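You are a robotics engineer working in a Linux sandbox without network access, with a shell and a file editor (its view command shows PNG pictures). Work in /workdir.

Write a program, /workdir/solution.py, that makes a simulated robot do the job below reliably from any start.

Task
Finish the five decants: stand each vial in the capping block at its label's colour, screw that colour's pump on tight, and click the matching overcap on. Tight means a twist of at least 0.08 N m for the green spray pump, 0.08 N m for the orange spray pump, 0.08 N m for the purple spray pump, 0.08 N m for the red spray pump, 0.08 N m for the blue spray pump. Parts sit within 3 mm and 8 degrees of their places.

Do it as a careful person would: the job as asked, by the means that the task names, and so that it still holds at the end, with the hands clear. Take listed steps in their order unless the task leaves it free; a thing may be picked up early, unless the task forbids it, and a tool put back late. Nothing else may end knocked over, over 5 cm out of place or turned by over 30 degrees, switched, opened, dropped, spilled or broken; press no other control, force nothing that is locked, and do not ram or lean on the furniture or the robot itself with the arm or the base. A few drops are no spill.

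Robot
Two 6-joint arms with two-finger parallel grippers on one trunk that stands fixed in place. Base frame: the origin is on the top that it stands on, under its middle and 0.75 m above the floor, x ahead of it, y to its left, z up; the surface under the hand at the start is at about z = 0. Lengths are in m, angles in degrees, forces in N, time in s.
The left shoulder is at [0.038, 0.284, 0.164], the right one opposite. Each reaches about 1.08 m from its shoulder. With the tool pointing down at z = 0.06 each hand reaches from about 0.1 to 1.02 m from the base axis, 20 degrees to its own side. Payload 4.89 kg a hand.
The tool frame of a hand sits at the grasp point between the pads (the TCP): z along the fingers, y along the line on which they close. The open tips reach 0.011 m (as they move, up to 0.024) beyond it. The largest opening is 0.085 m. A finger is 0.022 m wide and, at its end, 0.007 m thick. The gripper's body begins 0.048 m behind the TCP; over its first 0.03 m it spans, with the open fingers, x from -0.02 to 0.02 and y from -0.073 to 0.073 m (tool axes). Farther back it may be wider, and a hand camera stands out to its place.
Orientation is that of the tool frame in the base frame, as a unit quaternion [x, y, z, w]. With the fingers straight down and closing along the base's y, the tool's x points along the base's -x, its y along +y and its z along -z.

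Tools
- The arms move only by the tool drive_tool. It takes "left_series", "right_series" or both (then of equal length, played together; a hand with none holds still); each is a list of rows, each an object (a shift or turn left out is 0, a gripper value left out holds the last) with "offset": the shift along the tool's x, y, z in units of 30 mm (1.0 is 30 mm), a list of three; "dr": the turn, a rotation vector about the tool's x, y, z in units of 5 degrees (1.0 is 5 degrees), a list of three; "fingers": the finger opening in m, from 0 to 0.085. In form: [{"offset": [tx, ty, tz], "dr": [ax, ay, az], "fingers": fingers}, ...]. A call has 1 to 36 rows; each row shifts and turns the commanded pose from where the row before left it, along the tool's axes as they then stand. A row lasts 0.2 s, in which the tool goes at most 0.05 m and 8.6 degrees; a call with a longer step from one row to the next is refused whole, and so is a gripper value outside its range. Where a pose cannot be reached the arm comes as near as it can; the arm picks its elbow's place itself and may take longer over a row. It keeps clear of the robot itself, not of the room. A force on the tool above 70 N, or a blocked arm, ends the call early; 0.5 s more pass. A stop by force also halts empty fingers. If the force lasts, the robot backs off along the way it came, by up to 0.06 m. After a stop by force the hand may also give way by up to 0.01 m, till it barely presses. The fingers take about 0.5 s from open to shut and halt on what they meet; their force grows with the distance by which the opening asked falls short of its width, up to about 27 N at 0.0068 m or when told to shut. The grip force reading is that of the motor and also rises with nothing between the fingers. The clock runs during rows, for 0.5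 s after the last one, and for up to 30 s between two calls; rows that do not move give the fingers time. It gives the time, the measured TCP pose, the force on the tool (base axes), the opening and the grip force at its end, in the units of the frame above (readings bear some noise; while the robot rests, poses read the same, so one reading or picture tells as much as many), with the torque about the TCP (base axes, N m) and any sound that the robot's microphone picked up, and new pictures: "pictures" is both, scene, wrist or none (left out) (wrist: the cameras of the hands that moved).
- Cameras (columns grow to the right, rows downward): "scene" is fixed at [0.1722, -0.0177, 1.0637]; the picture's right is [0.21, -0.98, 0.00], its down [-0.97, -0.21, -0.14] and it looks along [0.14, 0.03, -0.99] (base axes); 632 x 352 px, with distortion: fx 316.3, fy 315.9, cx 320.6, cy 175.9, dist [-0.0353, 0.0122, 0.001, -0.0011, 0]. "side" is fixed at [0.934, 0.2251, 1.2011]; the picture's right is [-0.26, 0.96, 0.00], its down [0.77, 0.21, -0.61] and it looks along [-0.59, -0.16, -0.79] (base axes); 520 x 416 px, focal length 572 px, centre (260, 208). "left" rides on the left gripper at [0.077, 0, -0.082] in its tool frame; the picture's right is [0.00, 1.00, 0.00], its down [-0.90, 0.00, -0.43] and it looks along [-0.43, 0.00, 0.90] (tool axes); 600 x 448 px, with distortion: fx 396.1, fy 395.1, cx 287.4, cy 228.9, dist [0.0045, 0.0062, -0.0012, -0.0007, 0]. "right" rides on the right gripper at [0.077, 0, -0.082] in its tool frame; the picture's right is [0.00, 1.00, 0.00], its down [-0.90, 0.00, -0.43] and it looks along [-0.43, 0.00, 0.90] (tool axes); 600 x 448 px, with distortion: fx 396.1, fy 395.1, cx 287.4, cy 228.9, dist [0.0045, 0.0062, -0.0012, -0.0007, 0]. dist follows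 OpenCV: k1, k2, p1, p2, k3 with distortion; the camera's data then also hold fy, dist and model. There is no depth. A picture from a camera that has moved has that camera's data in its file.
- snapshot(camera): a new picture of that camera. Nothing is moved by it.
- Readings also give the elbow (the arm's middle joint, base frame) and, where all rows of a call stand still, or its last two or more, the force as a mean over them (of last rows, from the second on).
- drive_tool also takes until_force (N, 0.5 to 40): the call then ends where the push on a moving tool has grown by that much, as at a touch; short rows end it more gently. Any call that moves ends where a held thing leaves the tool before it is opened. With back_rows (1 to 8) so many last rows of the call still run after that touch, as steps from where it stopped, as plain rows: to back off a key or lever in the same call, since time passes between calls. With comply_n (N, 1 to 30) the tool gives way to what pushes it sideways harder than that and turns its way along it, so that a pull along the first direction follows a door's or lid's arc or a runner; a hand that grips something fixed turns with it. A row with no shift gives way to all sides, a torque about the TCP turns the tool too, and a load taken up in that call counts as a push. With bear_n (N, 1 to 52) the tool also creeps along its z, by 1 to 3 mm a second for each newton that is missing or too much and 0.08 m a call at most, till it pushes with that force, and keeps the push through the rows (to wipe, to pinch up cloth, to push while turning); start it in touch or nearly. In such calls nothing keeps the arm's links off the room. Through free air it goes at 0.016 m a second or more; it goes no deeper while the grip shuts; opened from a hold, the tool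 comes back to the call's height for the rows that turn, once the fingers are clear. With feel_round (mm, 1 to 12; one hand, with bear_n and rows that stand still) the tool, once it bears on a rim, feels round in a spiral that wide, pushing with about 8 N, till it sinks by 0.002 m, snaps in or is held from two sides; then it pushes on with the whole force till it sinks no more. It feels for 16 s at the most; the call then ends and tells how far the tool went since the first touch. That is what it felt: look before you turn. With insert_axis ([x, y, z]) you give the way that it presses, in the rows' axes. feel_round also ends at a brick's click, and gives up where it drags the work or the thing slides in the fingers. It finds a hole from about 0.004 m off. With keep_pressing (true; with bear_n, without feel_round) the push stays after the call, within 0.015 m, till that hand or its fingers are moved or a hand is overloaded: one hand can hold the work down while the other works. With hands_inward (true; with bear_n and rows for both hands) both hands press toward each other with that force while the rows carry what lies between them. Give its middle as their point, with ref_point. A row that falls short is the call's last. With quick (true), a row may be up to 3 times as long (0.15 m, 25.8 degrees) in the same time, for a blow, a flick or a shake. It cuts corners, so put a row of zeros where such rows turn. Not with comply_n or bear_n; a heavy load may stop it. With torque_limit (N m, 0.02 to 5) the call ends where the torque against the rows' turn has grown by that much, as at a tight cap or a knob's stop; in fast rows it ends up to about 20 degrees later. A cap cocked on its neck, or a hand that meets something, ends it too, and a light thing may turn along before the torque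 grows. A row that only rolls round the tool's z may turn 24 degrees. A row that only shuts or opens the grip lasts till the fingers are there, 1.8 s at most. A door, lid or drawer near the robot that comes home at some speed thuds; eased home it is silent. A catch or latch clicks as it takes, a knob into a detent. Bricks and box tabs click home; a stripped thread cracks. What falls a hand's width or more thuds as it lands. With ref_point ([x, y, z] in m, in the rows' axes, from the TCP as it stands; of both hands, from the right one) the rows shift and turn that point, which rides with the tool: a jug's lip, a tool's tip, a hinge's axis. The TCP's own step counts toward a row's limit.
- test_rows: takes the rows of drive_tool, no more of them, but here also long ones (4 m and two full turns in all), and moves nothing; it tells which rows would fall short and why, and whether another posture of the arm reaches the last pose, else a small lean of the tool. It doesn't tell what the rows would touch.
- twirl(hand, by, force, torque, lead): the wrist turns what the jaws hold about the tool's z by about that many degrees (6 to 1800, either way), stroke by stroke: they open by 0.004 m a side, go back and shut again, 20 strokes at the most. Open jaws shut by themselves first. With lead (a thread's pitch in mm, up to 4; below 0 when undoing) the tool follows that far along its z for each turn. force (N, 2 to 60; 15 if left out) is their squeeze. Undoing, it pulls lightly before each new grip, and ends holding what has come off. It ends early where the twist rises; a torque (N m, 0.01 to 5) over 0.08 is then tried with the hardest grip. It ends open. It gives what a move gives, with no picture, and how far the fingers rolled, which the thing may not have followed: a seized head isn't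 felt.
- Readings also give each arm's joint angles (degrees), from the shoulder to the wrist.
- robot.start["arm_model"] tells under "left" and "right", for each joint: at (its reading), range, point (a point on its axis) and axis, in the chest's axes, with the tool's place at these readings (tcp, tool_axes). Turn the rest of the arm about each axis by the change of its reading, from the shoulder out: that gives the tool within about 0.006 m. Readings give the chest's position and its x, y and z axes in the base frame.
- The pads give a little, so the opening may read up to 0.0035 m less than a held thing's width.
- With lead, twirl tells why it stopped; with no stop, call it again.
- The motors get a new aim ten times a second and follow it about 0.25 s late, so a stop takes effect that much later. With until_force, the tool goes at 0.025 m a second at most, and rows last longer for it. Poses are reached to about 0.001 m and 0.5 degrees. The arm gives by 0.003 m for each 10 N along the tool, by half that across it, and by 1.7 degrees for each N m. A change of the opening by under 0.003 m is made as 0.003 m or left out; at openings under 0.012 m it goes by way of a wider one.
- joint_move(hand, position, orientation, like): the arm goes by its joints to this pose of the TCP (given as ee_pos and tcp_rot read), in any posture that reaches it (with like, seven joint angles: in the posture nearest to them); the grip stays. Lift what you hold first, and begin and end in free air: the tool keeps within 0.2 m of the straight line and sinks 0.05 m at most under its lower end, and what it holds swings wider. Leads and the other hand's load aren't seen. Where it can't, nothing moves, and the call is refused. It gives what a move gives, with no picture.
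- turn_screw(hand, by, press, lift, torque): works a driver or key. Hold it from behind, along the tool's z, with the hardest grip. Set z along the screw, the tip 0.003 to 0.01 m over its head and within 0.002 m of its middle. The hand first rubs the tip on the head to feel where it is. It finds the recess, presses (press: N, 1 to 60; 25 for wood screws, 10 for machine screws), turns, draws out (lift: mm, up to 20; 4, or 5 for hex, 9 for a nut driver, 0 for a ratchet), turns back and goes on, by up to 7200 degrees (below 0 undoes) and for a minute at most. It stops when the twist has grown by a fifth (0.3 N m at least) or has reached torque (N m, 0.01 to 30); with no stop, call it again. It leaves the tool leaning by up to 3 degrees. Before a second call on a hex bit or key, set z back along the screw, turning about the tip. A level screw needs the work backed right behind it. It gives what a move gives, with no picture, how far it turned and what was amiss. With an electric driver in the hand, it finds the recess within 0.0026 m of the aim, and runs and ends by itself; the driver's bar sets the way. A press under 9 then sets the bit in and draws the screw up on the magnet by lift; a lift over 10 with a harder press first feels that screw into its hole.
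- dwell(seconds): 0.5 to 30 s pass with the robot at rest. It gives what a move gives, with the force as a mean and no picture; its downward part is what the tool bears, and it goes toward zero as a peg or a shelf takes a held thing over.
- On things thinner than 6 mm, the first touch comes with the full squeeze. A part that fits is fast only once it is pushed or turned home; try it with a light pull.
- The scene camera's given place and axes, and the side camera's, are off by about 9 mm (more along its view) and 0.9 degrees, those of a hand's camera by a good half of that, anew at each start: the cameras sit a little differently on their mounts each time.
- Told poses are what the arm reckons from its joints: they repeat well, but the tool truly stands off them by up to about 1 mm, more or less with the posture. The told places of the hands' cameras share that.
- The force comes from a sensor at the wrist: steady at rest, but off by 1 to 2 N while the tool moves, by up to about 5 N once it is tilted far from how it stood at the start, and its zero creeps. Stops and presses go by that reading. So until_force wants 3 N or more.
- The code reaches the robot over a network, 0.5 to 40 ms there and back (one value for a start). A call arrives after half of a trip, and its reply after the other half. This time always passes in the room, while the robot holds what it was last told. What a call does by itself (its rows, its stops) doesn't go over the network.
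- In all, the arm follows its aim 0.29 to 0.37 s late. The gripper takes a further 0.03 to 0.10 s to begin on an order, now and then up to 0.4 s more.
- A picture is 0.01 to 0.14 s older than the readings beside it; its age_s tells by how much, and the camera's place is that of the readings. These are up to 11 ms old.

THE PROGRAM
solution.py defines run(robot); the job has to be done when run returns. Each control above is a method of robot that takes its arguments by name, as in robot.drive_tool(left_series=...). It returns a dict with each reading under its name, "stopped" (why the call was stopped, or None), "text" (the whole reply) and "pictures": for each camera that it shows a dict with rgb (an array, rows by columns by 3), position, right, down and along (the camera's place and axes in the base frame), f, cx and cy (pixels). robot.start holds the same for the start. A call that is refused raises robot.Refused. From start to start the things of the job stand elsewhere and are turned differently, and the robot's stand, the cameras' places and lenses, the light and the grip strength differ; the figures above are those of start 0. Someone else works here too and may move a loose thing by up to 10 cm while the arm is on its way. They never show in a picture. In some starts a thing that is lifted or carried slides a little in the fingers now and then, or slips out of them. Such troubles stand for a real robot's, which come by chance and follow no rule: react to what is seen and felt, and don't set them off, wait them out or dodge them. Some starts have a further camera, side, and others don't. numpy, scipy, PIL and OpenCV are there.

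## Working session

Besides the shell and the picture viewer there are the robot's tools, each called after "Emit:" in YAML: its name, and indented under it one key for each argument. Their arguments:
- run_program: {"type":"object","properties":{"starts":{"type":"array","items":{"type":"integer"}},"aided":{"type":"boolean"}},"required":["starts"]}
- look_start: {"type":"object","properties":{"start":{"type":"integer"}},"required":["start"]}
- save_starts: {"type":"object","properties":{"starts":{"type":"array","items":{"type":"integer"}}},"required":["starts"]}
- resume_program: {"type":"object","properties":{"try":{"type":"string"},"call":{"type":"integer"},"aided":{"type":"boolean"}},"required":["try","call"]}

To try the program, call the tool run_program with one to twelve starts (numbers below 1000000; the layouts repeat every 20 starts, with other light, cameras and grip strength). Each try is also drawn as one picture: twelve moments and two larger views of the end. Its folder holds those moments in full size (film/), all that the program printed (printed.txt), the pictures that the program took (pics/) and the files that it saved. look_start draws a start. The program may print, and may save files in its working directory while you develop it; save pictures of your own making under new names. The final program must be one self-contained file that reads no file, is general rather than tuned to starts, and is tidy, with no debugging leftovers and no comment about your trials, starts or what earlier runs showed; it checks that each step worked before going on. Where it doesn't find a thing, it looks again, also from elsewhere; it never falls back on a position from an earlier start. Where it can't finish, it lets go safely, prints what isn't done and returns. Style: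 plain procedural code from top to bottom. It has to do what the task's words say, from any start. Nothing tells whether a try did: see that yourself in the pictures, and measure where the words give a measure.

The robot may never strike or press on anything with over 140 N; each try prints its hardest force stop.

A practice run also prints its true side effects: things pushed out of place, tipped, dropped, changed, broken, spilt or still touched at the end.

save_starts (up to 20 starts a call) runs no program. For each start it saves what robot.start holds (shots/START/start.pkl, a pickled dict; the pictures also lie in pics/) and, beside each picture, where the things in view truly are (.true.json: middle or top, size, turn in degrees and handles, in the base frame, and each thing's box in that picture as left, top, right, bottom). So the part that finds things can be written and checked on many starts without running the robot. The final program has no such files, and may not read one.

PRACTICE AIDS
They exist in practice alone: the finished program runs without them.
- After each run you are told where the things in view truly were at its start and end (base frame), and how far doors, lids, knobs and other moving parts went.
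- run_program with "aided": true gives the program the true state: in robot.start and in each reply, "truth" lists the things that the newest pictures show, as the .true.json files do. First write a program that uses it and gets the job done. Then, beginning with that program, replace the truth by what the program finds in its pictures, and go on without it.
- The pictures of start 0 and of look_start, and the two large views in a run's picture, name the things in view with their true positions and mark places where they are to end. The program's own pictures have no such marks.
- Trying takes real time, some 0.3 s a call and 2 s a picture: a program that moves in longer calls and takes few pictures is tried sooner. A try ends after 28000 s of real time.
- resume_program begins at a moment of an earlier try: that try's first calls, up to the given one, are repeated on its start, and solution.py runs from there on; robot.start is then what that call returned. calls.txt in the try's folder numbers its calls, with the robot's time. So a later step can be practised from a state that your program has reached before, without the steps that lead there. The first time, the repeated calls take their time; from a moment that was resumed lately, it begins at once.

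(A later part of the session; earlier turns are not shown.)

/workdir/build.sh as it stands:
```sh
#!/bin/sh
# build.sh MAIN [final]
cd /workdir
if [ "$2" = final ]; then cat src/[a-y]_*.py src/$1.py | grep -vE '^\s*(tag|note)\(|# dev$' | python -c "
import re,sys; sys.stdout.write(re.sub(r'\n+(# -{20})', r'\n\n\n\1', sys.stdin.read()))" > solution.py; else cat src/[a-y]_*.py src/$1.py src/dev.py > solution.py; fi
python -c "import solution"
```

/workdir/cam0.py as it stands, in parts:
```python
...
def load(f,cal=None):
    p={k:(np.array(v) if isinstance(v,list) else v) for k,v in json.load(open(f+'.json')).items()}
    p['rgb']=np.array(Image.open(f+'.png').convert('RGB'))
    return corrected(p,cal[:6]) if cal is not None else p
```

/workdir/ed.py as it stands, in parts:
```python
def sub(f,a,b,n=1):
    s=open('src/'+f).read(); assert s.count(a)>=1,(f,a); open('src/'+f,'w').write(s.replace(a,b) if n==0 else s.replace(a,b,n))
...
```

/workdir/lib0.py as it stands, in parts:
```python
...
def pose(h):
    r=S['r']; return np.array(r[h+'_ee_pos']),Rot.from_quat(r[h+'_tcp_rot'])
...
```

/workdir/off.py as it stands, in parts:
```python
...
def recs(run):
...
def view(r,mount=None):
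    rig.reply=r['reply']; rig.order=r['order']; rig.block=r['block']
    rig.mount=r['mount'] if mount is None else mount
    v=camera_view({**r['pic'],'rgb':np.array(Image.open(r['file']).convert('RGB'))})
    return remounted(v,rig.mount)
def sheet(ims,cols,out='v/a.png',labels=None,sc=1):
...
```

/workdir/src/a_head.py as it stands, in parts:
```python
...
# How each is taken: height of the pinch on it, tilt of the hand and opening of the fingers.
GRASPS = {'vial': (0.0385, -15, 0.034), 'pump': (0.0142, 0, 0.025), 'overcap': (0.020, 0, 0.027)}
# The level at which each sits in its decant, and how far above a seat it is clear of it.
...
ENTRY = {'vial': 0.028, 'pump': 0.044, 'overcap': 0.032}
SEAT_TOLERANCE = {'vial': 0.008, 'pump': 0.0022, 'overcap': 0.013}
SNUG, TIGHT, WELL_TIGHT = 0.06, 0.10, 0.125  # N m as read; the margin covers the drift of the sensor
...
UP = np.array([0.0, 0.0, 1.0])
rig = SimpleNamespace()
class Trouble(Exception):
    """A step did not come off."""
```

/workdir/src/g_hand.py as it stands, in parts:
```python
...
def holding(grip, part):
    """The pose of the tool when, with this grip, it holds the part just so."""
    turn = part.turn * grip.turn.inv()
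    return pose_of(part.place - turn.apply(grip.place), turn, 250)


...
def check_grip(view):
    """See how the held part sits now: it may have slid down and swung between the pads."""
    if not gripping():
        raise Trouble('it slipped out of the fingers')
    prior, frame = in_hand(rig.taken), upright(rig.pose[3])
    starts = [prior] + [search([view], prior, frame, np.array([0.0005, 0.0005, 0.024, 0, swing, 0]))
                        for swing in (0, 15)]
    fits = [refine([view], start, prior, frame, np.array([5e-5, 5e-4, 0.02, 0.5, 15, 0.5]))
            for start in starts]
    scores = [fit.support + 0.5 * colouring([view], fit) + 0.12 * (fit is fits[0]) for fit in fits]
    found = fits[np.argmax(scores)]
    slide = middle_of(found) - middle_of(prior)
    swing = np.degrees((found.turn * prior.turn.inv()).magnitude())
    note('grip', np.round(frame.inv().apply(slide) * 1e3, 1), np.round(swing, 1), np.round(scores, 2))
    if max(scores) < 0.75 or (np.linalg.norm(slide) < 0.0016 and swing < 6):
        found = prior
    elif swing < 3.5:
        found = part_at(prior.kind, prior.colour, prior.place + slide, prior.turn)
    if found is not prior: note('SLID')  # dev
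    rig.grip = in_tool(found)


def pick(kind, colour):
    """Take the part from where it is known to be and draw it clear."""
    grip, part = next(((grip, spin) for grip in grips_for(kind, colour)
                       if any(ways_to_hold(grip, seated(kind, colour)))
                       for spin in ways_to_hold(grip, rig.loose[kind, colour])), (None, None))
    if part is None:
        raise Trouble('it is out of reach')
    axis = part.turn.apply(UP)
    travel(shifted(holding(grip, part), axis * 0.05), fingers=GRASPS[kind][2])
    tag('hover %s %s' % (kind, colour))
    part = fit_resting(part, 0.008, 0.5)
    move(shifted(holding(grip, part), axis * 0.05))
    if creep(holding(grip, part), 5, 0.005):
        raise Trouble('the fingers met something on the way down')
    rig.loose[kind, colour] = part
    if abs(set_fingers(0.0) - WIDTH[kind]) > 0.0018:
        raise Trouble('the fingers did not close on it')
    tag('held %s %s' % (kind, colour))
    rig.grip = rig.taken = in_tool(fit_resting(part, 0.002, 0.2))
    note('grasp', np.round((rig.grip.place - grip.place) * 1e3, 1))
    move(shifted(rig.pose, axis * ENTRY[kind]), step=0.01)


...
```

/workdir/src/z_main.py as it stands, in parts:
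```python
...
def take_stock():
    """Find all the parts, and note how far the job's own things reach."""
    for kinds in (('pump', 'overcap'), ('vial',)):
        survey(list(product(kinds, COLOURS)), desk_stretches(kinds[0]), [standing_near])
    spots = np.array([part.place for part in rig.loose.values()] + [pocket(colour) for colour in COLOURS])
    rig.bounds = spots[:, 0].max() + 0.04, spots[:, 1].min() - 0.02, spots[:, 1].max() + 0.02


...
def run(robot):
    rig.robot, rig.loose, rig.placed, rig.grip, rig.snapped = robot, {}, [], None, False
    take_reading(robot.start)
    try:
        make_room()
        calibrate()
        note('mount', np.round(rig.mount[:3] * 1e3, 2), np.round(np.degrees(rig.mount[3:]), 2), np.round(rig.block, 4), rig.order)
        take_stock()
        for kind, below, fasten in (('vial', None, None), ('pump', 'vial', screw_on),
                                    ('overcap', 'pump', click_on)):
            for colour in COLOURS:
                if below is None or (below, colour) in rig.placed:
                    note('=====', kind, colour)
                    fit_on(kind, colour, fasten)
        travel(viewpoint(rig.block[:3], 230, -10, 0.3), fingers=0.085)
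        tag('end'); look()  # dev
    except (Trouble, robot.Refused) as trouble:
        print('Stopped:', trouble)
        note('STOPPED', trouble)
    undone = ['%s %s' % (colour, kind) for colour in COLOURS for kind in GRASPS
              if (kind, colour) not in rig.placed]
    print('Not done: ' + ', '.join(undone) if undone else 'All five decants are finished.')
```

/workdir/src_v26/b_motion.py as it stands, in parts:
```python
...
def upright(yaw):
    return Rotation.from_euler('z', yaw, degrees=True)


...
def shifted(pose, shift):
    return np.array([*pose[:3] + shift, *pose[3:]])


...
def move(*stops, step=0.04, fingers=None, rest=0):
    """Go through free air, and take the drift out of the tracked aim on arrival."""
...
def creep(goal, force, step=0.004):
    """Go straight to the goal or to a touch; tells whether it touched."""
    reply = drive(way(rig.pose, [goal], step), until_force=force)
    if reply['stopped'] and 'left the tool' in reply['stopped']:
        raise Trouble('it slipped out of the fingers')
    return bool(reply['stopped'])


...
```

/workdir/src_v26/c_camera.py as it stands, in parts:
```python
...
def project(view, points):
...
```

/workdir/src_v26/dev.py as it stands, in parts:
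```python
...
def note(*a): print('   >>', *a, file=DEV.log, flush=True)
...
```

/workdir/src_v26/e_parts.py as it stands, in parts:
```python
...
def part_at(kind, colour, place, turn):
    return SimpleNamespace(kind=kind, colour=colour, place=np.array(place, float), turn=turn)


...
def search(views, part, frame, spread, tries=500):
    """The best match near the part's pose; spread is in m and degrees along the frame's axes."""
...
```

View /workdir/v/a.png

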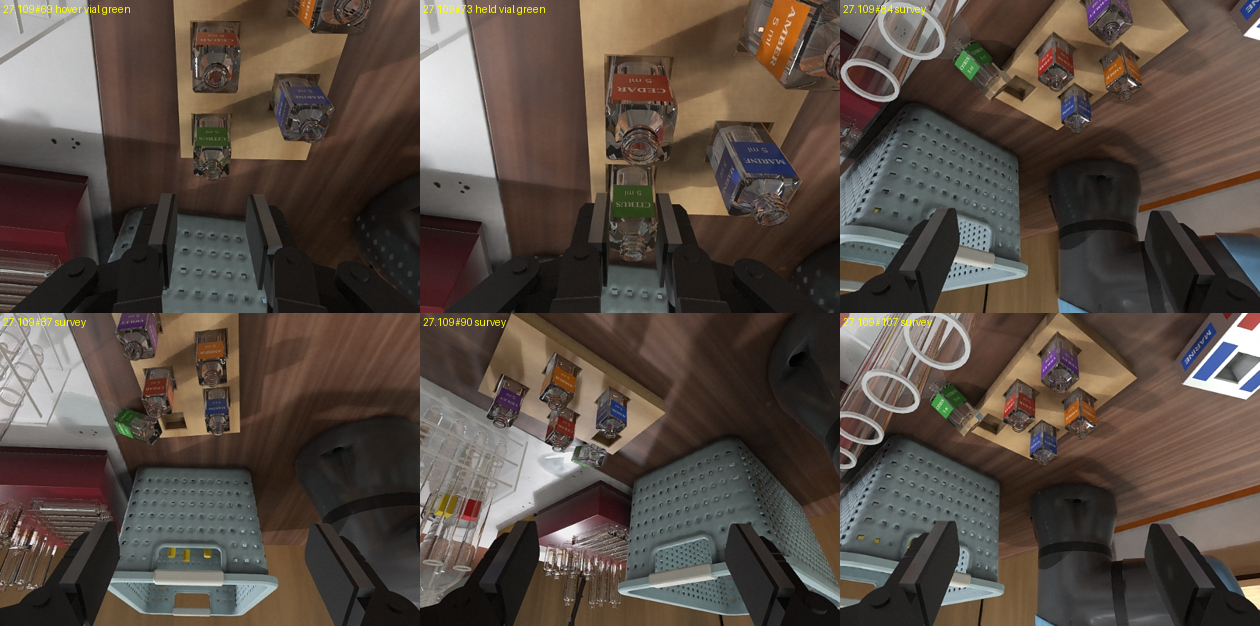

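```bash
cd /workdir; grep -l "left the tool" runs/*/log.txt; for f in $(grep -l "left the tool" runs/*/log.txt | head -3); do echo $f; grep -v ' test ' $f | grep -m1 -B9 -A4 "left the tool" | cut -c1-200; done; python - <<'E'
import json,glob
d=json.load(open(glob.glob('shots/0/**/*scene.true.json',recursive=True)[0]))
for t in (d if isinstance(d,list) else d.get('things',d.get('truth'))): print(t['name'],t.get('centre'),t.get('size'))
E
```

```text
runs/013_start6/log.txt
runs/027_start109/log.txt
runs/013_start6/log.txt
#56 51s drive  [252.9,-118.8,234.3] yaw=119.9 z=[0.1,-0.2] F=[-0.3,0.1,0.1] Tz=0.01 w=85.1  
#57 pic survey
#62 56s drive  [280.3,386.4,135.5] yaw=260.0 z=[2.4,14.8] F=[-0.3,0.3,0.4] Tz=-0.02 w=36.0  
#63 pic view vial green
#65 58s drive  [281.2,393.2,102.5] yaw=259.9 z=[2.4,14.6] F=[-0.1,0.2,0.5] Tz=0.01 w=36.0  
#66 pic hover vial green
#67 60s drive {'until_force': 8} [280.8,392.7,61.8] yaw=259.9 z=[2.4,14.6] F=[-0.5,0.2,0.7] Tz=0.0 w=36.0  
#68 61s drive  [280.6,392.9,62.0] yaw=260.0 z=[2.7,14.4] F=[-0.6,0.5,0.7] Tz=-0.02 w=20.9  
#69 pic held vial green
#70 63s drive  [280.5,392.2,163.7] yaw=260.0 z=[2.8,14.4] F=[-0.3,0.1,0.3] Tz=-0.03 w=0.0 stopped in row 5 (right hand): the held thing left the tool; the commanded pose is now the measured one 
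   >> TROUBLE do_vial green the hand did not get through: stopped in row 5 (right hand): the held thing left the tool; the commanded pose is now the measured one
   >> real time 64 cpu 3
runs/027_start109/log.txt
#69 pic hover vial green
   >> standing vial green [291.3 338.6   6. ] moved [-0.4 -0.1 -0. ] s 0.82 L 0.94
#70 95s drive  [292.2,335.8,105.9] yaw=278.5 z=[-1.9,14.7] F=[0.2,-0.4,1.1] Tz=0.0 w=34.1  
#71 98s drive {'until_force': 5} [291.3,335.6,55.6] yaw=278.5 z=[-1.9,14.7] F=[0.4,-0.2,1.4] Tz=0.01 w=34.1  
#72 100s drive  [291.3,335.6,55.9] yaw=278.5 z=[-1.9,14.7] F=[0.2,-0.3,1.6] Tz=0.0 w=20.9  
#73 pic held vial green
   >> standing vial green [290.7 338.3   6. ] moved [-0.6 -0.3 -0. ] s 0.79 L 0.90
   >> grasp [ 0.2  0.5 -0.2]
#74 101s drive  [291.3,335.5,83.9] yaw=278.5 z=[-1.9,14.7] F=[1.0,0.1,-0.6] Tz=0.01 w=20.9  
#78 103s drive  [291.5,335.4,163.7] yaw=278.9 z=[-2.4,14.3] F=[-0.4,0.0,0.3] Tz=-0.04 w=0.0 stopped in row 5 (right hand): the held thing left the tool; the commanded pose is now the measured one 
   >> TROUBLE the hand did not get through: stopped in row 5 (right hand): the held thing left the tool; the commanded pose is now the measured one
#79 104s drive  [291.5,335.4,163.7] yaw=278.9 z=[-2.4,14.3] F=[-0.2,0.2,0.3] Tz=-0.03 w=10.1  
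#80 105s drive  [291.3,335.1,189.3] yaw=278.9 z=[-2.4,14.3] F=[0.2,-0.3,0.0] Tz=-0.03 w=10.1  
#81 106s drive  [291.4,335.2,189.2] yaw=278.9 z=[-2.4,14.3] F=[0.3,-0.1,-0.1] Tz=-0.02 w=10.1  
capping block [0.195, 0.111, 0.016] [0.22, 0.064, 0.032]
citrus decant vial [0.28, 0.434, 0.034] [0.021, 0.021, 0.055]
amber decant vial [0.233, 0.352, 0.034] [0.021, 0.021, 0.055]
violet decant vial [0.281, 0.326, 0.034] [0.021, 0.021, 0.055]
cedar decant vial [0.281, 0.38, 0.034] [0.021, 0.021, 0.055]
marine decant vial [0.232, 0.406, 0.034] [0.021, 0.021, 0.055]
green spray pump [0.285, -0.113, 0.036] [0.013, 0.013, 0.056]
green overcap [0.233, -0.147, 0.034] [0.016, 0.016, 0.027]
orange spray pump [0.28, -0.187, 0.036] [0.013, 0.013, 0.056]
orange overcap [0.24, -0.036, 0.034] [0.016, 0.016, 0.027]
purple spray pump [0.289, -0.039, 0.036] [0.013, 0.013, 0.056]
purple overcap [0.23, -0.184, 0.034] [0.016, 0.016, 0.027]
red spray pump [0.282, -0.15, 0.036] [0.013, 0.013, 0.056]
red overcap [0.237, -0.073, 0.034] [0.016, 0.016, 0.027]
blue spray pump [0.287, -0.076, 0.036] [0.013, 0.013, 0.056]
blue overcap [0.235, -0.11, 0.034] [0.016, 0.016, 0.027]
```

```bash
cd /workdir; cat off.py | head -40; python - <<'E'
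import off,solution as S,numpy as np,cv2,inspect
E
```

```text
import glob,pickle,os,sys,numpy as np,cv2
from PIL import Image,ImageDraw
import solution as S
from solution import *
np.set_printoptions(precision=2,suppress=True,linewidth=170)
if os.path.exists("v/a.png"): os.remove("v/a.png")
VN=dict(zip(COLOURS,('citrus','amber','violet','cedar','marine')))
def tname(kind,c): return {'vial':VN[c]+' decant vial','pump':c+' spray pump','cap':c+' overcap'}[kind]
def rdir(run): return glob.glob("runs/%03d_start%s"%(int(str(run).split(".")[0]),str(run).split(".")[1] if "." in str(run) else "*"))[0]
def recs(run):
    d=rdir(run); R=pickle.load(open(d+'/recs.pkl','rb'))
    fs=sorted((f for f in glob.glob(d+'/pics/*.png') if not os.path.basename(f).startswith('000')),key=lambda f:int(os.path.basename(f).split('_')[0]))
    assert len(fs)>=len(R),(len(fs),len(R))
    fs=fs[len(fs)-len(R):]
    last=None
    for r,f in zip(R[::-1],fs[::-1]):
        r['file']=f; r["run"]=run
        r['T']={t['name']:t for t in (r['truth'] or [])}
    return R
def view(r,mount=None):
    rig.reply=r['reply']; rig.order=r['order']; rig.block=r['block']
    rig.mount=r['mount'] if mount is None else mount
    v=camera_view({**r['pic'],'rgb':np.array(Image.open(r['file']).convert('RGB'))})
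    return remounted(v,rig.mount)
def sheet(ims,cols,out='v/a.png',labels=None,sc=1):
    ims=[Image.fromarray(np.ascontiguousarray(i)) for i in ims]
    ims=[i.resize((int(i.width*sc),int(i.height*sc)),Image.BICUBIC) for i in ims]
    w=max(i.width for i in ims);h=max(i.height for i in ims)
    W=Image.new('RGB',(w*cols,h*((len(ims)+cols-1)//cols)))
    for k,im in enumerate(ims):
        if labels: ImageDraw.Draw(im).text((3,3),str(labels[k]),fill=(255,255,0))
        W.paste(im,((k%cols)*w,(k//cols)*h))
    W.save(out)
_cal={}
def prep(run):
    R=recs(run); f=rdir(run)+'/cal.pkl'
    if R[-1].get('cast') is None:
        if not os.path.exists(f):
            for r in R: r['order']=R[-1]['order']
            rig.cast=np.zeros(2,'f4')
```

```bash
cd /workdir; cat > t26.py <<'E'
from off import *
R={r['n']:r for r in recs('27.109')}
ims=[];lab=[]
for n in (84,87,90,107):
    r=R[n]; rig.cast=r['cast']; v=view(r)
    c=np.array([0.2913,0.3386,0])
    for z in (0.016,0.020,0.024):
        P=upright(-83).apply(np.array([[1,1,0],[1,-1,0],[-1,-1,0],[-1,1,0]])*0.0115)+c+UP*z
        px=project(v,P); m=project(v,c+UP*0.02).astype(int)
        x0,y0=max(m[0]-35,0),max(m[1]-35,0)
        im=cv2.resize(v.rgb[y0:y0+70,x0:x0+70].astype('u1'),None,fx=4,fy=4,interpolation=cv2.INTER_CUBIC)
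        for p in px: cv2.circle(im,tuple(((p-[x0,y0]+0.5)*4).astype(int)),2,(0,255,255),-1)
        ims.append(im);lab.append((n,z))
sheet(ims,3,labels=lab)
E
python t26.py
```

```text
(no output)
```

View /workdir/v/a.png

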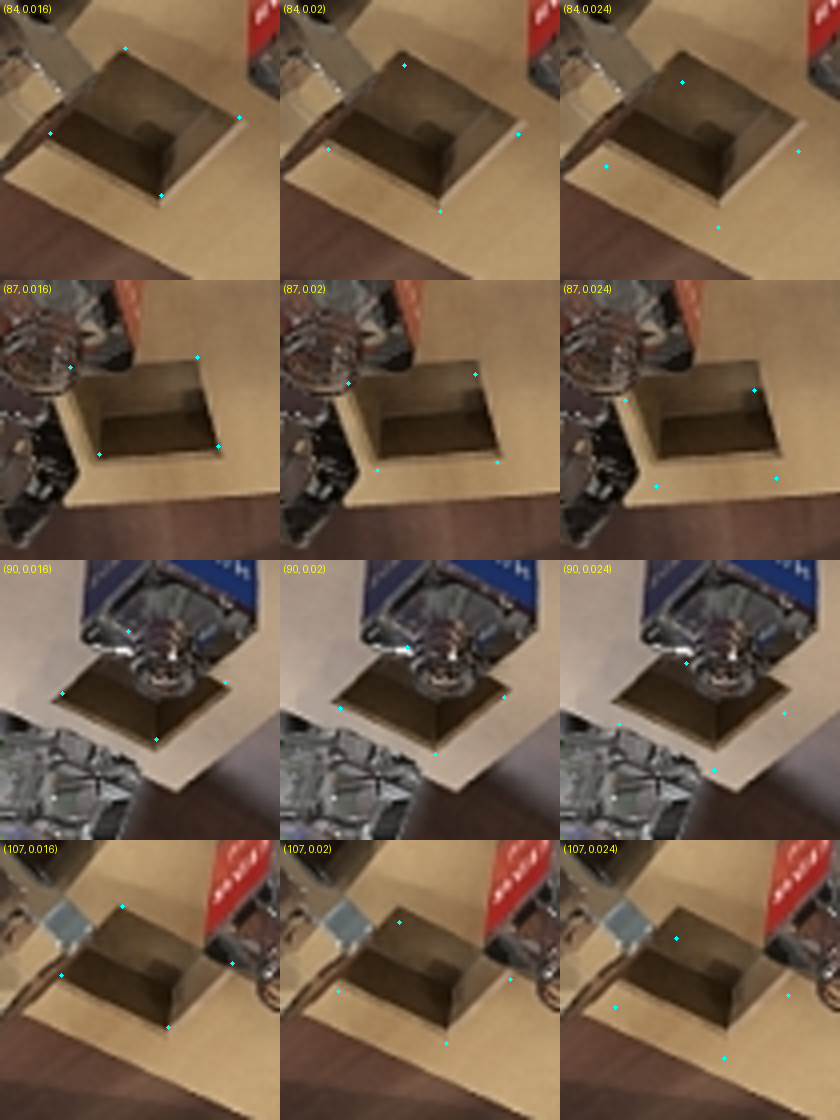

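```bash
cd /workdir; python - <<'E'
from ed import *
sub('a_head.py',"'vial': (0.0385, -15, 0.034)","'vial': (0.0285, -15, 0.034)")
sub('a_head.py',"SEAT_TOLERANCE = {'vial': 0.008,","SEAT_TOLERANCE = {'vial': 0.012,")
sub('g_hand.py',"""    if creep(holding(grip, part), 5, 0.005):
        raise Trouble('the fingers met something on the way down')
""","""    if creep(holding(grip, part), 4, 0.005):
        note('NOTE touch %.1f' % ((rig.pose[2] - holding(grip, part)[2]) * 1e3))
        if rig.pose[2] > holding(grip, part)[2] + 0.008:
            raise Trouble('the fingers met something on the way down')
        move(shifted(rig.pose, axis * 0.002))
""")
sub('g_hand.py',"""    starts = [prior] + [search([view], prior, frame, np.array([0.0005, 0.0005, 0.024, 0, swing, 0]))
                        for swing in (0, 15)]
""","""    lower = part_at(prior.kind, prior.colour, prior.place - UP * 0.013, prior.turn)
    starts = [prior] + [search([view], lower, frame, np.array([0.0005, 0.0005, 0.02, 0, swing, 0]))
                        for swing in (0, 15)]
""")
s=open('src/z_main.py').read()
a="""(('vial', None, None), ('pump', 'vial', screw_on),
                                    ('overcap', 'pump', click_on))"""
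assert a in s
s=s.replace(a,"(('vial', None, None),)").replace("for kinds in (('pump', 'overcap'), ('vial',)):","for kinds in (('pump', 'overcap'), ('vial',)):")
open('src/z_vials.py','w').write(s)
E
./build.sh z_vials
```

```text
(no output)
```

Emit:
run_program:
  starts: [109,105,100,44,47,6]
  aided: true

```text
start 109: the program ran to its end; ended at 230 s after 203 calls; force stops 0; side effects: none; picture: runs/028_start109/film.png
truly, at the start (base frame, m): capping block middle [0.249, 0.062, 0.016], turned 121.0 degrees; citrus decant vial middle [0.292, 0.339, 0.034], turned -83.0 degrees; amber decant vial middle [0.254, 0.253, 0.034], turned -83.0 degrees; violet decant vial middle [0.305, 0.232, 0.034], turned -83.0 degrees; cedar decant vial middle [0.298, 0.285, 0.034], turned -83.0 degrees; marine decant vial middle [0.247, 0.306, 0.034], turned -83.0 degrees; green spray pump middle [0.274, -0.157, 0.036], turned -87.0 degrees; green overcap middle [0.226, -0.197, 0.034], turned -87.0 degrees; orange spray pump middle [0.277, -0.231, 0.036], turned -87.0 degrees; orange overcap middle [0.22, -0.086, 0.034], turned -87.0 degrees; purple spray pump middle [0.27, -0.083, 0.036], turned -87.0 degrees; purple overcap middle [0.228, -0.234, 0.034], turned -87.0 degrees; red spray pump middle [0.276, -0.194, 0.036], turned -87.0 degrees; red overcap middle [0.222, -0.123, 0.034], turned -87.0 degrees; blue spray pump middle [0.272, -0.12, 0.036], turned -87.0 degrees; blue overcap middle [0.224, -0.16, 0.034], turned -87.0 degrees
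truly, at the end (base frame, m): capping block middle [0.249, 0.061, 0.016], turned 121.0 degrees; citrus decant vial middle [0.292, -0.013, 0.04], turned -149.0 degrees; amber decant vial middle [0.271, 0.023, 0.04], turned 121.0 degrees; violet decant vial middle [0.249, 0.061, 0.04], turned 31.0 degrees; cedar decant vial middle [0.227, 0.098, 0.04], turned 30.0 degrees; marine decant vial middle [0.205, 0.135, 0.04], turned -60.0 degrees; green spray pump middle [0.274, -0.157, 0.036], turned -87.0 degrees; green overcap middle [0.226, -0.197, 0.034], turned -87.0 degrees; orange spray pump middle [0.277, -0.231, 0.036], turned -87.0 degrees; orange overcap middle [0.22, -0.086, 0.034], turned -87.0 degrees; purple spray pump middle [0.27, -0.083, 0.036], turned -87.0 degrees; purple overcap middle [0.228, -0.234, 0.034], turned -87.0 degrees; red spray pump middle [0.276, -0.194, 0.036], turned -87.0 degrees; red overcap middle [0.222, -0.123, 0.034], turned -87.0 degrees; blue spray pump middle [0.272, -0.12, 0.036], turned -87.0 degrees; blue overcap middle [0.224, -0.16, 0.034], turned -87.0 degrees
Not done: green pump, green overcap, orange pump, orange overcap, purple pump, purple overcap, red pump, red overcap, blue pump, blue overcap

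start 105: the program ran to its end; ended at 225 s after 200 calls; force stops 0; side effects: none; picture: runs/028_start105/film.png
truly, at the start (base frame, m): capping block middle [0.215, 0.059, 0.016], turned 157.0 degrees; citrus decant vial middle [0.266, 0.37, 0.034], turned -65.0 degrees; amber decant vial middle [0.258, 0.276, 0.034], turned -65.0 degrees; violet decant vial middle [0.313, 0.272, 0.034], turned -65.0 degrees; cedar decant vial middle [0.29, 0.321, 0.034], turned -65.0 degrees; marine decant vial middle [0.235, 0.325, 0.034], turned -65.0 degrees; green spray pump middle [0.253, -0.146, 0.036], turned -82.0 degrees; green overcap middle [0.209, -0.189, 0.034], turned -82.0 degrees; orange spray pump middle [0.263, -0.219, 0.036], turned -82.0 degrees; orange overcap middle [0.194, -0.079, 0.034], turned -82.0 degrees; purple spray pump middle [0.243, -0.072, 0.036], turned -82.0 degrees; purple overcap middle [0.214, -0.226, 0.034], turned -82.0 degrees; red spray pump middle [0.258, -0.182, 0.036], turned -82.0 degrees; red overcap middle [0.199, -0.116, 0.034], turned -82.0 degrees; blue spray pump middle [0.248, -0.109, 0.036], turned -82.0 degrees; blue overcap middle [0.204, -0.152, 0.034], turned -82.0 degrees
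truly, at the end (base frame, m): capping block middle [0.215, 0.059, 0.016], turned 157.0 degrees; citrus decant vial middle [0.295, 0.026, 0.04], turned 157.0 degrees; amber decant vial middle [0.254, 0.043, 0.04], turned -113.0 degrees; violet decant vial middle [0.215, 0.059, 0.04], turned -113.0 degrees; cedar decant vial middle [0.176, 0.076, 0.04], turned -112.0 degrees; marine decant vial middle [0.135, 0.092, 0.04], turned -113.0 degrees; green spray pump middle [0.253, -0.146, 0.036], turned -82.0 degrees; green overcap middle [0.209, -0.189, 0.034], turned -82.0 degrees; orange spray pump middle [0.263, -0.219, 0.036], turned -82.0 degrees; orange overcap middle [0.194, -0.079, 0.034], turned -82.0 degrees; purple spray pump middle [0.243, -0.072, 0.036], turned -82.0 degrees; purple overcap middle [0.214, -0.226, 0.034], turned -82.0 degrees; red spray pump middle [0.258, -0.182, 0.036], turned -82.0 degrees; red overcap middle [0.199, -0.116, 0.034], turned -82.0 degrees; blue spray pump middle [0.248, -0.109, 0.036], turned -82.0 degrees; blue overcap middle [0.204, -0.152, 0.034], turned -82.0 degrees
Not done: green pump, green overcap, orange pump, orange overcap, purple pump, purple overcap, red pump, red overcap, blue pump, blue overcap

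start 100: the program ran to its end; ended at 227 s after 203 calls; force stops 0; side effects: none; picture: runs/028_start100/film.png
truly, at the start (base frame, m): capping block middle [0.195, 0.111, 0.016], turned 119.0 degrees; citrus decant vial middle [0.28, 0.434, 0.034], turned -89.0 degrees; amber decant vial middle [0.233, 0.352, 0.034], turned -89.0 degrees; violet decant vial middle [0.281, 0.326, 0.034], turned -89.0 degrees; cedar decant vial middle [0.281, 0.38, 0.034], turned -89.0 degrees; marine decant vial middle [0.232, 0.406, 0.034], turned -89.0 degrees; green spray pump middle [0.285, -0.113, 0.036], turned -94.0 degrees; green overcap middle [0.233, -0.147, 0.034], turned -94.0 degrees; orange spray pump middle [0.28, -0.187, 0.036], turned -94.0 degrees; orange overcap middle [0.24, -0.036, 0.034], turned -94.0 degrees; purple spray pump middle [0.289, -0.039, 0.036], turned -94.0 degrees; purple overcap middle [0.23, -0.184, 0.034], turned -94.0 degrees; red spray pump middle [0.282, -0.15, 0.036], turned -94.0 degrees; red overcap middle [0.237, -0.073, 0.034], turned -94.0 degrees; blue spray pump middle [0.287, -0.076, 0.036], turned -94.0 degrees; blue overcap middle [0.235, -0.11, 0.034], turned -94.0 degrees
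truly, at the end (base frame, m): capping block middle [0.195, 0.111, 0.016], turned 119.0 degrees; citrus decant vial middle [0.237, 0.036, 0.04], turned -151.0 degrees; amber decant vial middle [0.216, 0.073, 0.04], turned -60.0 degrees; violet decant vial middle [0.195, 0.111, 0.04], turned 29.0 degrees; cedar decant vial middle [0.174, 0.149, 0.04], turned 28.0 degrees; marine decant vial middle [0.152, 0.186, 0.04], turned -60.0 degrees; green spray pump middle [0.285, -0.113, 0.036], turned -94.0 degrees; green overcap middle [0.233, -0.147, 0.034], turned -94.0 degrees; orange spray pump middle [0.28, -0.187, 0.036], turned -94.0 degrees; orange overcap middle [0.24, -0.036, 0.034], turned -94.0 degrees; purple spray pump middle [0.289, -0.039, 0.036], turned -94.0 degrees; purple overcap middle [0.23, -0.184, 0.034], turned -94.0 degrees; red spray pump middle [0.282, -0.15, 0.036], turned -94.0 degrees; red overcap middle [0.237, -0.073, 0.034], turned -94.0 degrees; blue spray pump middle [0.287, -0.076, 0.036], turned -94.0 degrees; blue overcap middle [0.235, -0.11, 0.034], turned -94.0 degrees
Not done: green pump, green overcap, orange pump, orange overcap, purple pump, purple overcap, red pump, red overcap, blue pump, blue overcap

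start 44: the program ran to its end; ended at 250 s after 209 calls; force stops 0; side effects: none; picture: runs/028_start44/film.png
truly, at the start (base frame, m): capping block middle [0.202, 0.043, 0.016], turned -148.0 degrees; citrus decant vial middle [0.309, 0.392, 0.028], turned -170.0 degrees; amber decant vial middle [0.197, 0.267, 0.034], turned -96.0 degrees; violet decant vial middle [0.242, 0.235, 0.034], turned -96.0 degrees; cedar decant vial middle [0.248, 0.289, 0.034], turned -96.0 degrees; marine decant vial middle [0.203, 0.321, 0.034], turned -96.0 degrees; green spray pump middle [0.259, -0.159, 0.036], turned -92.0 degrees; green overcap middle [0.207, -0.195, 0.034], turned -92.0 degrees; orange spray pump middle [0.256, -0.233, 0.036], turned -92.0 degrees; orange overcap middle [0.211, -0.084, 0.034], turned -92.0 degrees; purple spray pump middle [0.261, -0.086, 0.036], turned -92.0 degrees; purple overcap middle [0.206, -0.232, 0.034], turned -92.0 degrees; red spray pump middle [0.257, -0.196, 0.036], turned -92.0 degrees; red overcap middle [0.21, -0.121, 0.034], turned -92.0 degrees; blue spray pump middle [0.26, -0.123, 0.036], turned -92.0 degrees; blue overcap middle [0.209, -0.158, 0.034], turned -92.0 degrees
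truly, at the end (base frame, m): capping block middle [0.2, 0.039, 0.016], turned -149.0 degrees; citrus decant vial middle [0.274, 0.083, 0.04], turned 121.0 degrees; amber decant vial middle [0.237, 0.061, 0.04], turned -148.0 degrees; violet decant vial middle [0.2, 0.039, 0.04], turned -149.0 degrees; cedar decant vial middle [0.163, 0.017, 0.04], turned -151.0 degrees; marine decant vial middle [0.126, -0.005, 0.04], turned -150.0 degrees; green spray pump middle [0.259, -0.159, 0.036], turned -92.0 degrees; green overcap middle [0.207, -0.195, 0.034], turned -92.0 degrees; orange spray pump middle [0.256, -0.233, 0.036], turned -92.0 degrees; orange overcap middle [0.211, -0.084, 0.034], turned -92.0 degrees; purple spray pump middle [0.261, -0.086, 0.036], turned -92.0 degrees; purple overcap middle [0.206, -0.232, 0.034], turned -92.0 degrees; red spray pump middle [0.257, -0.196, 0.036], turned -92.0 degrees; red overcap middle [0.21, -0.121, 0.034], turned -92.0 degrees; blue spray pump middle [0.26, -0.123, 0.036], turned -92.0 degrees; blue overcap middle [0.209, -0.158, 0.034], turned -92.0 degrees
Not done: green pump, green overcap, orange pump, orange overcap, purple pump, purple overcap, red pump, red overcap, blue pump, blue overcap

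start 47: the program ran to its end; ended at 226 s after 203 calls; force stops 0; side effects: none; picture: runs/028_start47/film.png
truly, at the start (base frame, m): capping block middle [0.21, 0.045, 0.016], turned 22.0 degrees; citrus decant vial middle [0.293, 0.371, 0.034], turned -71.0 degrees; amber decant vial middle [0.275, 0.278, 0.034], turned -71.0 degrees; violet decant vial middle [0.329, 0.269, 0.034], turned -71.0 degrees; cedar decant vial middle [0.311, 0.32, 0.034], turned -71.0 degrees; marine decant vial middle [0.257, 0.329, 0.034], turned -71.0 degrees; green spray pump middle [0.287, -0.153, 0.036], turned -101.0 degrees; green overcap middle [0.231, -0.18, 0.034], turned -101.0 degrees; orange spray pump middle [0.273, -0.226, 0.036], turned -101.0 degrees; orange overcap middle [0.253, -0.071, 0.034], turned -101.0 degrees; purple spray pump middle [0.302, -0.08, 0.036], turned -101.0 degrees; purple overcap middle [0.224, -0.216, 0.034], turned -101.0 degrees; red spray pump middle [0.28, -0.189, 0.036], turned -101.0 degrees; red overcap middle [0.245, -0.107, 0.034], turned -101.0 degrees; blue spray pump middle [0.294, -0.117, 0.036], turned -101.0 degrees; blue overcap middle [0.238, -0.143, 0.034], turned -101.0 degrees
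truly, at the end (base frame, m): capping block middle [0.21, 0.044, 0.016], turned 23.0 degrees; citrus decant vial middle [0.13, 0.011, 0.04], turned -157.0 degrees; amber decant vial middle [0.169, 0.027, 0.04], turned -67.0 degrees; violet decant vial middle [0.21, 0.044, 0.04], turned -69.0 degrees; cedar decant vial middle [0.249, 0.06, 0.04], turned -67.0 degrees; marine decant vial middle [0.289, 0.077, 0.04], turned -157.0 degrees; green spray pump middle [0.287, -0.153, 0.036], turned -101.0 degrees; green overcap middle [0.231, -0.18, 0.034], turned -101.0 degrees; orange spray pump middle [0.273, -0.226, 0.036], turned -101.0 degrees; orange overcap middle [0.253, -0.071, 0.034], turned -101.0 degrees; purple spray pump middle [0.302, -0.08, 0.036], turned -101.0 degrees; purple overcap middle [0.224, -0.216, 0.034], turned -101.0 degrees; red spray pump middle [0.28, -0.189, 0.036], turned -101.0 degrees; red overcap middle [0.245, -0.107, 0.034], turned -101.0 degrees; blue spray pump middle [0.294, -0.117, 0.036], turned -101.0 degrees; blue overcap middle [0.238, -0.143, 0.034], turned -101.0 degrees
Not done: green pump, green overcap, orange pump, orange overcap, purple pump, purple overcap, red pump, red overcap, blue pump, blue overcap

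start 6: the program ran to its end; ended at 230 s after 203 calls; force stops 0; side effects: none; picture: runs/028_start6/film.png
truly, at the start (base frame, m): capping block middle [0.204, 0.115, 0.016], turned 66.0 degrees; citrus decant vial middle [0.281, 0.393, 0.034], turned -100.0 degrees; amber decant vial middle [0.219, 0.322, 0.034], turned -100.0 degrees; violet decant vial middle [0.262, 0.287, 0.034], turned -100.0 degrees; cedar decant vial middle [0.271, 0.34, 0.034], turned -100.0 degrees; marine decant vial middle [0.229, 0.375, 0.034], turned -100.0 degrees; green spray pump middle [0.284, -0.11, 0.036], turned -90.0 degrees; green overcap middle [0.235, -0.147, 0.034], turned -90.0 degrees; orange spray pump middle [0.285, -0.184, 0.036], turned -90.0 degrees; orange overcap middle [0.234, -0.036, 0.034], turned -90.0 degrees; purple spray pump middle [0.284, -0.036, 0.036], turned -90.0 degrees; purple overcap middle [0.235, -0.184, 0.034], turned -90.0 degrees; red spray pump middle [0.285, -0.147, 0.036], turned -90.0 degrees; red overcap middle [0.234, -0.073, 0.034], turned -90.0 degrees; blue spray pump middle [0.284, -0.073, 0.036], turned -90.0 degrees; blue overcap middle [0.234, -0.11, 0.034], turned -90.0 degrees
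truly, at the end (base frame, m): capping block middle [0.202, 0.114, 0.016], turned 65.0 degrees; citrus decant vial middle [0.166, 0.036, 0.04], turned -115.0 degrees; amber decant vial middle [0.184, 0.074, 0.04], turned -115.0 degrees; violet decant vial middle [0.201, 0.114, 0.04], turned -25.0 degrees; cedar decant vial middle [0.22, 0.153, 0.04], turned -25.0 degrees; marine decant vial middle [0.238, 0.192, 0.04], turned -114.0 degrees; green spray pump middle [0.284, -0.11, 0.036], turned -90.0 degrees; green overcap middle [0.235, -0.147, 0.034], turned -90.0 degrees; orange spray pump middle [0.285, -0.184, 0.036], turned -90.0 degrees; orange overcap middle [0.234, -0.036, 0.034], turned -90.0 degrees; purple spray pump middle [0.284, -0.036, 0.036], turned -90.0 degrees; purple overcap middle [0.235, -0.184, 0.034], turned -90.0 degrees; red spray pump middle [0.285, -0.147, 0.036], turned -90.0 degrees; red overcap middle [0.234, -0.073, 0.034], turned -90.0 degrees; blue spray pump middle [0.284, -0.073, 0.036], turned -90.0 degrees; blue overcap middle [0.234, -0.11, 0.034], turned -90.0 degrees
Not done: green pump, green overcap, orange pump, orange overcap, purple pump, purple overcap, red pump, red overcap, blue pump, blue overcap
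```

```bash
cd /workdir; python rep.py 28 | cut -c1-420; for f in runs/028_*/log.txt; do echo $f; awk '/pic over/{o=1} o&&/ T .*rel/{r=$0} />> grip/{print "   ",r,$0; o=0; r=""}' $f | sed 's/  */ /g; s/decant vial//'; done
```

```text
## runs/028_start100
 Vg: h5 | Vo: h6 | Vp: h19 FEEL h6 | Vr: h6 | Vb: h6 <real time 212 cpu 41>
## runs/028_start105
 Vg: h6 | Vo: SLID [ 0. -0. -1.8] 1.4 [0.92 1.22 1.26] h4 | Vp: h5 | Vr: h6 | Vb: h6 <real time 213 cpu 42>
## runs/028_start109
 Vg: h19 FEEL h6 | Vo: h5 | Vp: h6 | Vr: h6 | Vb: h6 <real time 208 cpu 39>
## runs/028_start44
 Vg: h19 FEEL h6 | Vo: h19 FEEL h6 B[-1.8, -3.6, 0.0, -0.8] | Vp: h19 FEEL h6 | Vr: h6 | Vb: SLID [ -0. 0. -16.5] 0.5 [0.13 1.42 1.22] h1 <real time 225 cpu 41>
## runs/028_start47
 Vg: SLID [-0. 0.1 -2.9] 1.9 [1.12 1.28 0.8 ] h19 FEEL h3 | Vo: h6 | Vp: h6 | Vr: h5 | Vb: h5 <real time 221 cpu 42>
## runs/028_start6
 Vg: h19 FEEL h6 B[-1.8, -0.9, -0.7, -0.8] | Vo: h6 | Vp: h6 | Vr: h6 | Vb: h7 <real time 214 cpu 37>
runs/028_start100/log.txt
 T citrus  [236, 35, 151] -152.0 0 rel[2.9, 1.5, -13.7] >> grip [-0. 0. 0.1] 1.1 [1.46 1.34 1.05]
 T amber  [216, 74, 152] -61.0 1 rel[-1.5, 3.8, -12.9] >> grip [-0. -0.1 0.2] 1.2 [1.25 1.13 1.14]
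 T violet  [194, 112, 152] 28.0 1 rel[-1.7, 3.2, -12.8] >> grip [-0. 0.1 0.3] 1.5 [1.6 1.48 1.27]
 T cedar  [173, 150, 151] 30.0 1 rel[-1.7, 3.3, -13.1] >> grip [0. 0.1 0.4] 1.1 [1.52 1.39 1.36]
 T marine  [153, 186, 152] -61.0 1 rel[-1.1, 3.1, -12.7] >> grip [ 0. 0.1 -0. ] 0.5 [1.52 1.4 1.4 ]
runs/028_start105/log.txt
 T citrus  [295, 26, 152] 157.0 0 rel[2.8, -0.8, -12.8] >> grip [ 0. -0.4 0.1] 1.1 [1.41 1.22 1.15]
 T amber  [254, 43, 151] -113.0 1 rel[1.2, -0.3, -13.5] >> grip [ 0. -0. -1.8] 1.4 [0.92 1.22 1.26]
 T violet  [215, 59, 152] -112.0 0 rel[3.6, -1.6, -12.8] >> grip [-0. -0.1 -0. ] 1.1 [1.39 1.23 0.88]
 T cedar  [175, 75, 152] -112.0 1 rel[2.6, -1.5, -12.3] >> grip [ 0. 0.2 -0. ] 1.5 [1.25 1.13 1.13]
 T marine  [136, 92, 152] -112.0 0 rel[3.3, -1.3, -12.8] >> grip [ 0. 0. -0.2] 0.8 [1.49 1.37 1.37]
runs/028_start109/log.txt
 T citrus  [294, -12, 153] -151.0 1 rel[3.6, 2.3, -12.3] >> grip [ 0. 0.5 -0. ] 0.8 [1.47 1.35 1.28]
 T amber  [271, 23, 153] 119.0 0 rel[1.5, -2.6, -12.3] >> grip [ 0. -0.1 0.2] 1.1 [1.24 1.12 1.12]
 T violet  [248, 60, 153] 30.0 1 rel[-2.0, 2.0, -12.1] >> grip [ 0. 0. -0.1] 0.2 [1.42 1.3 1.3 ]
 T cedar  [227, 97, 153] 30.0 0 rel[-1.9, 3.1, -11.7] >> grip [-0. 0.1 0.1] 0.9 [1.48 1.36 1.36]
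 T marine  [204, 135, 152] -60.0 1 rel[-1.7, 2.7, -13.0] >> grip [-0. -0.1 0.4] 1.0 [1.45 1.44 1.22]
runs/028_start44/log.txt
 T citrus  [276, 88, 151] 122.0 0 rel[3.1, 2.1, -13.7] >> grip [ 0. -0.2 -0. ] 1.3 [1.27 1.15 1.11]
 T amber  [239, 65, 152] -149.0 0 rel[2.5, 1.5, -12.8] >> grip [ 0. -0. 0.4] 2.0 [0.94 0.82 0.82]
 T violet  [201, 39, 152] -149.0 0 rel[2.0, 1.3, -12.8] >> grip [-0. -0.1 0. ] 1.2 [1.35 1.23 1.02]
 T cedar  [163, 17, 153] -151.0 0 rel[3.1, 2.0, -11.9] >> grip [ 0. -0. -0.1] 1.2 [1.16 1.04 1.1 ]
 T marine  [127, -5, 135] -150.0 3 rel[4.1, 1.8, -29.3] >> grip [ -0. 0. -16.5] 0.5 [0.13 1.42 1.22]
runs/028_start47/log.txt
 T citrus  [130, 11, 150] -157.0 2 rel[2.2, 1.4, -14.9] >> grip [-0. 0.1 -2.9] 1.9 [1.12 1.28 0.8 ]
 T amber  [170, 27, 152] -68.0 0 rel[3.6, 1.1, -12.7] >> grip [-0. -0.2 -0.1] 0.5 [1.4 1.28 1.28]
 T violet  [209, 43, 153] -69.0 0 rel[2.4, 0.9, -12.2] >> grip [-0. 0.1 0.3] 1.2 [1.35 1.23 1.14]
 T cedar  [248, 60, 152] -67.0 1 rel[2.1, 1.1, -12.8] >> grip [-0. 0.1 0.1] 1.2 [1.3 1.18 1.18]
 T marine  [288, 77, 152] -157.0 0 rel[2.2, 1.7, -12.7] >> grip [-0. 0. -0.1] 0.3 [1.3 1.18 1.18]
runs/028_start6/log.txt
 T citrus  [169, 36, 152] -114.0 0 rel[0.5, 2.4, -12.5] >> grip [-0. -0. -0.] 0.1 [1.39 1.27 1.34]
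 T amber  [184, 75, 153] -115.0 0 rel[1.3, 2.3, -12.9] >> grip [-0. -0.1 -0.1] 0.3 [1.27 1.15 1.15]
 T violet  [202, 114, 152] -24.0 1 rel[0.7, 2.5, -13.5] >> grip [0. 0.2 0.4] 0.3 [1.28 1.16 0.98]
 T cedar  [220, 153, 152] -24.0 0 rel[1.5, 3.4, -12.4] >> grip [-0. 0.2 0.3] 0.4 [1.3 1.18 1.18]
 T marine  [238, 191, 152] -116.0 1 rel[0.4, 1.8, -12.5] >> grip [ 0. -0. 0.2] 0.4 [1.4 1.28 1.1 ]
```

```bash
cd /workdir; ./build.sh z_main; cp -r src src_v29
```

```text
(no output)
```

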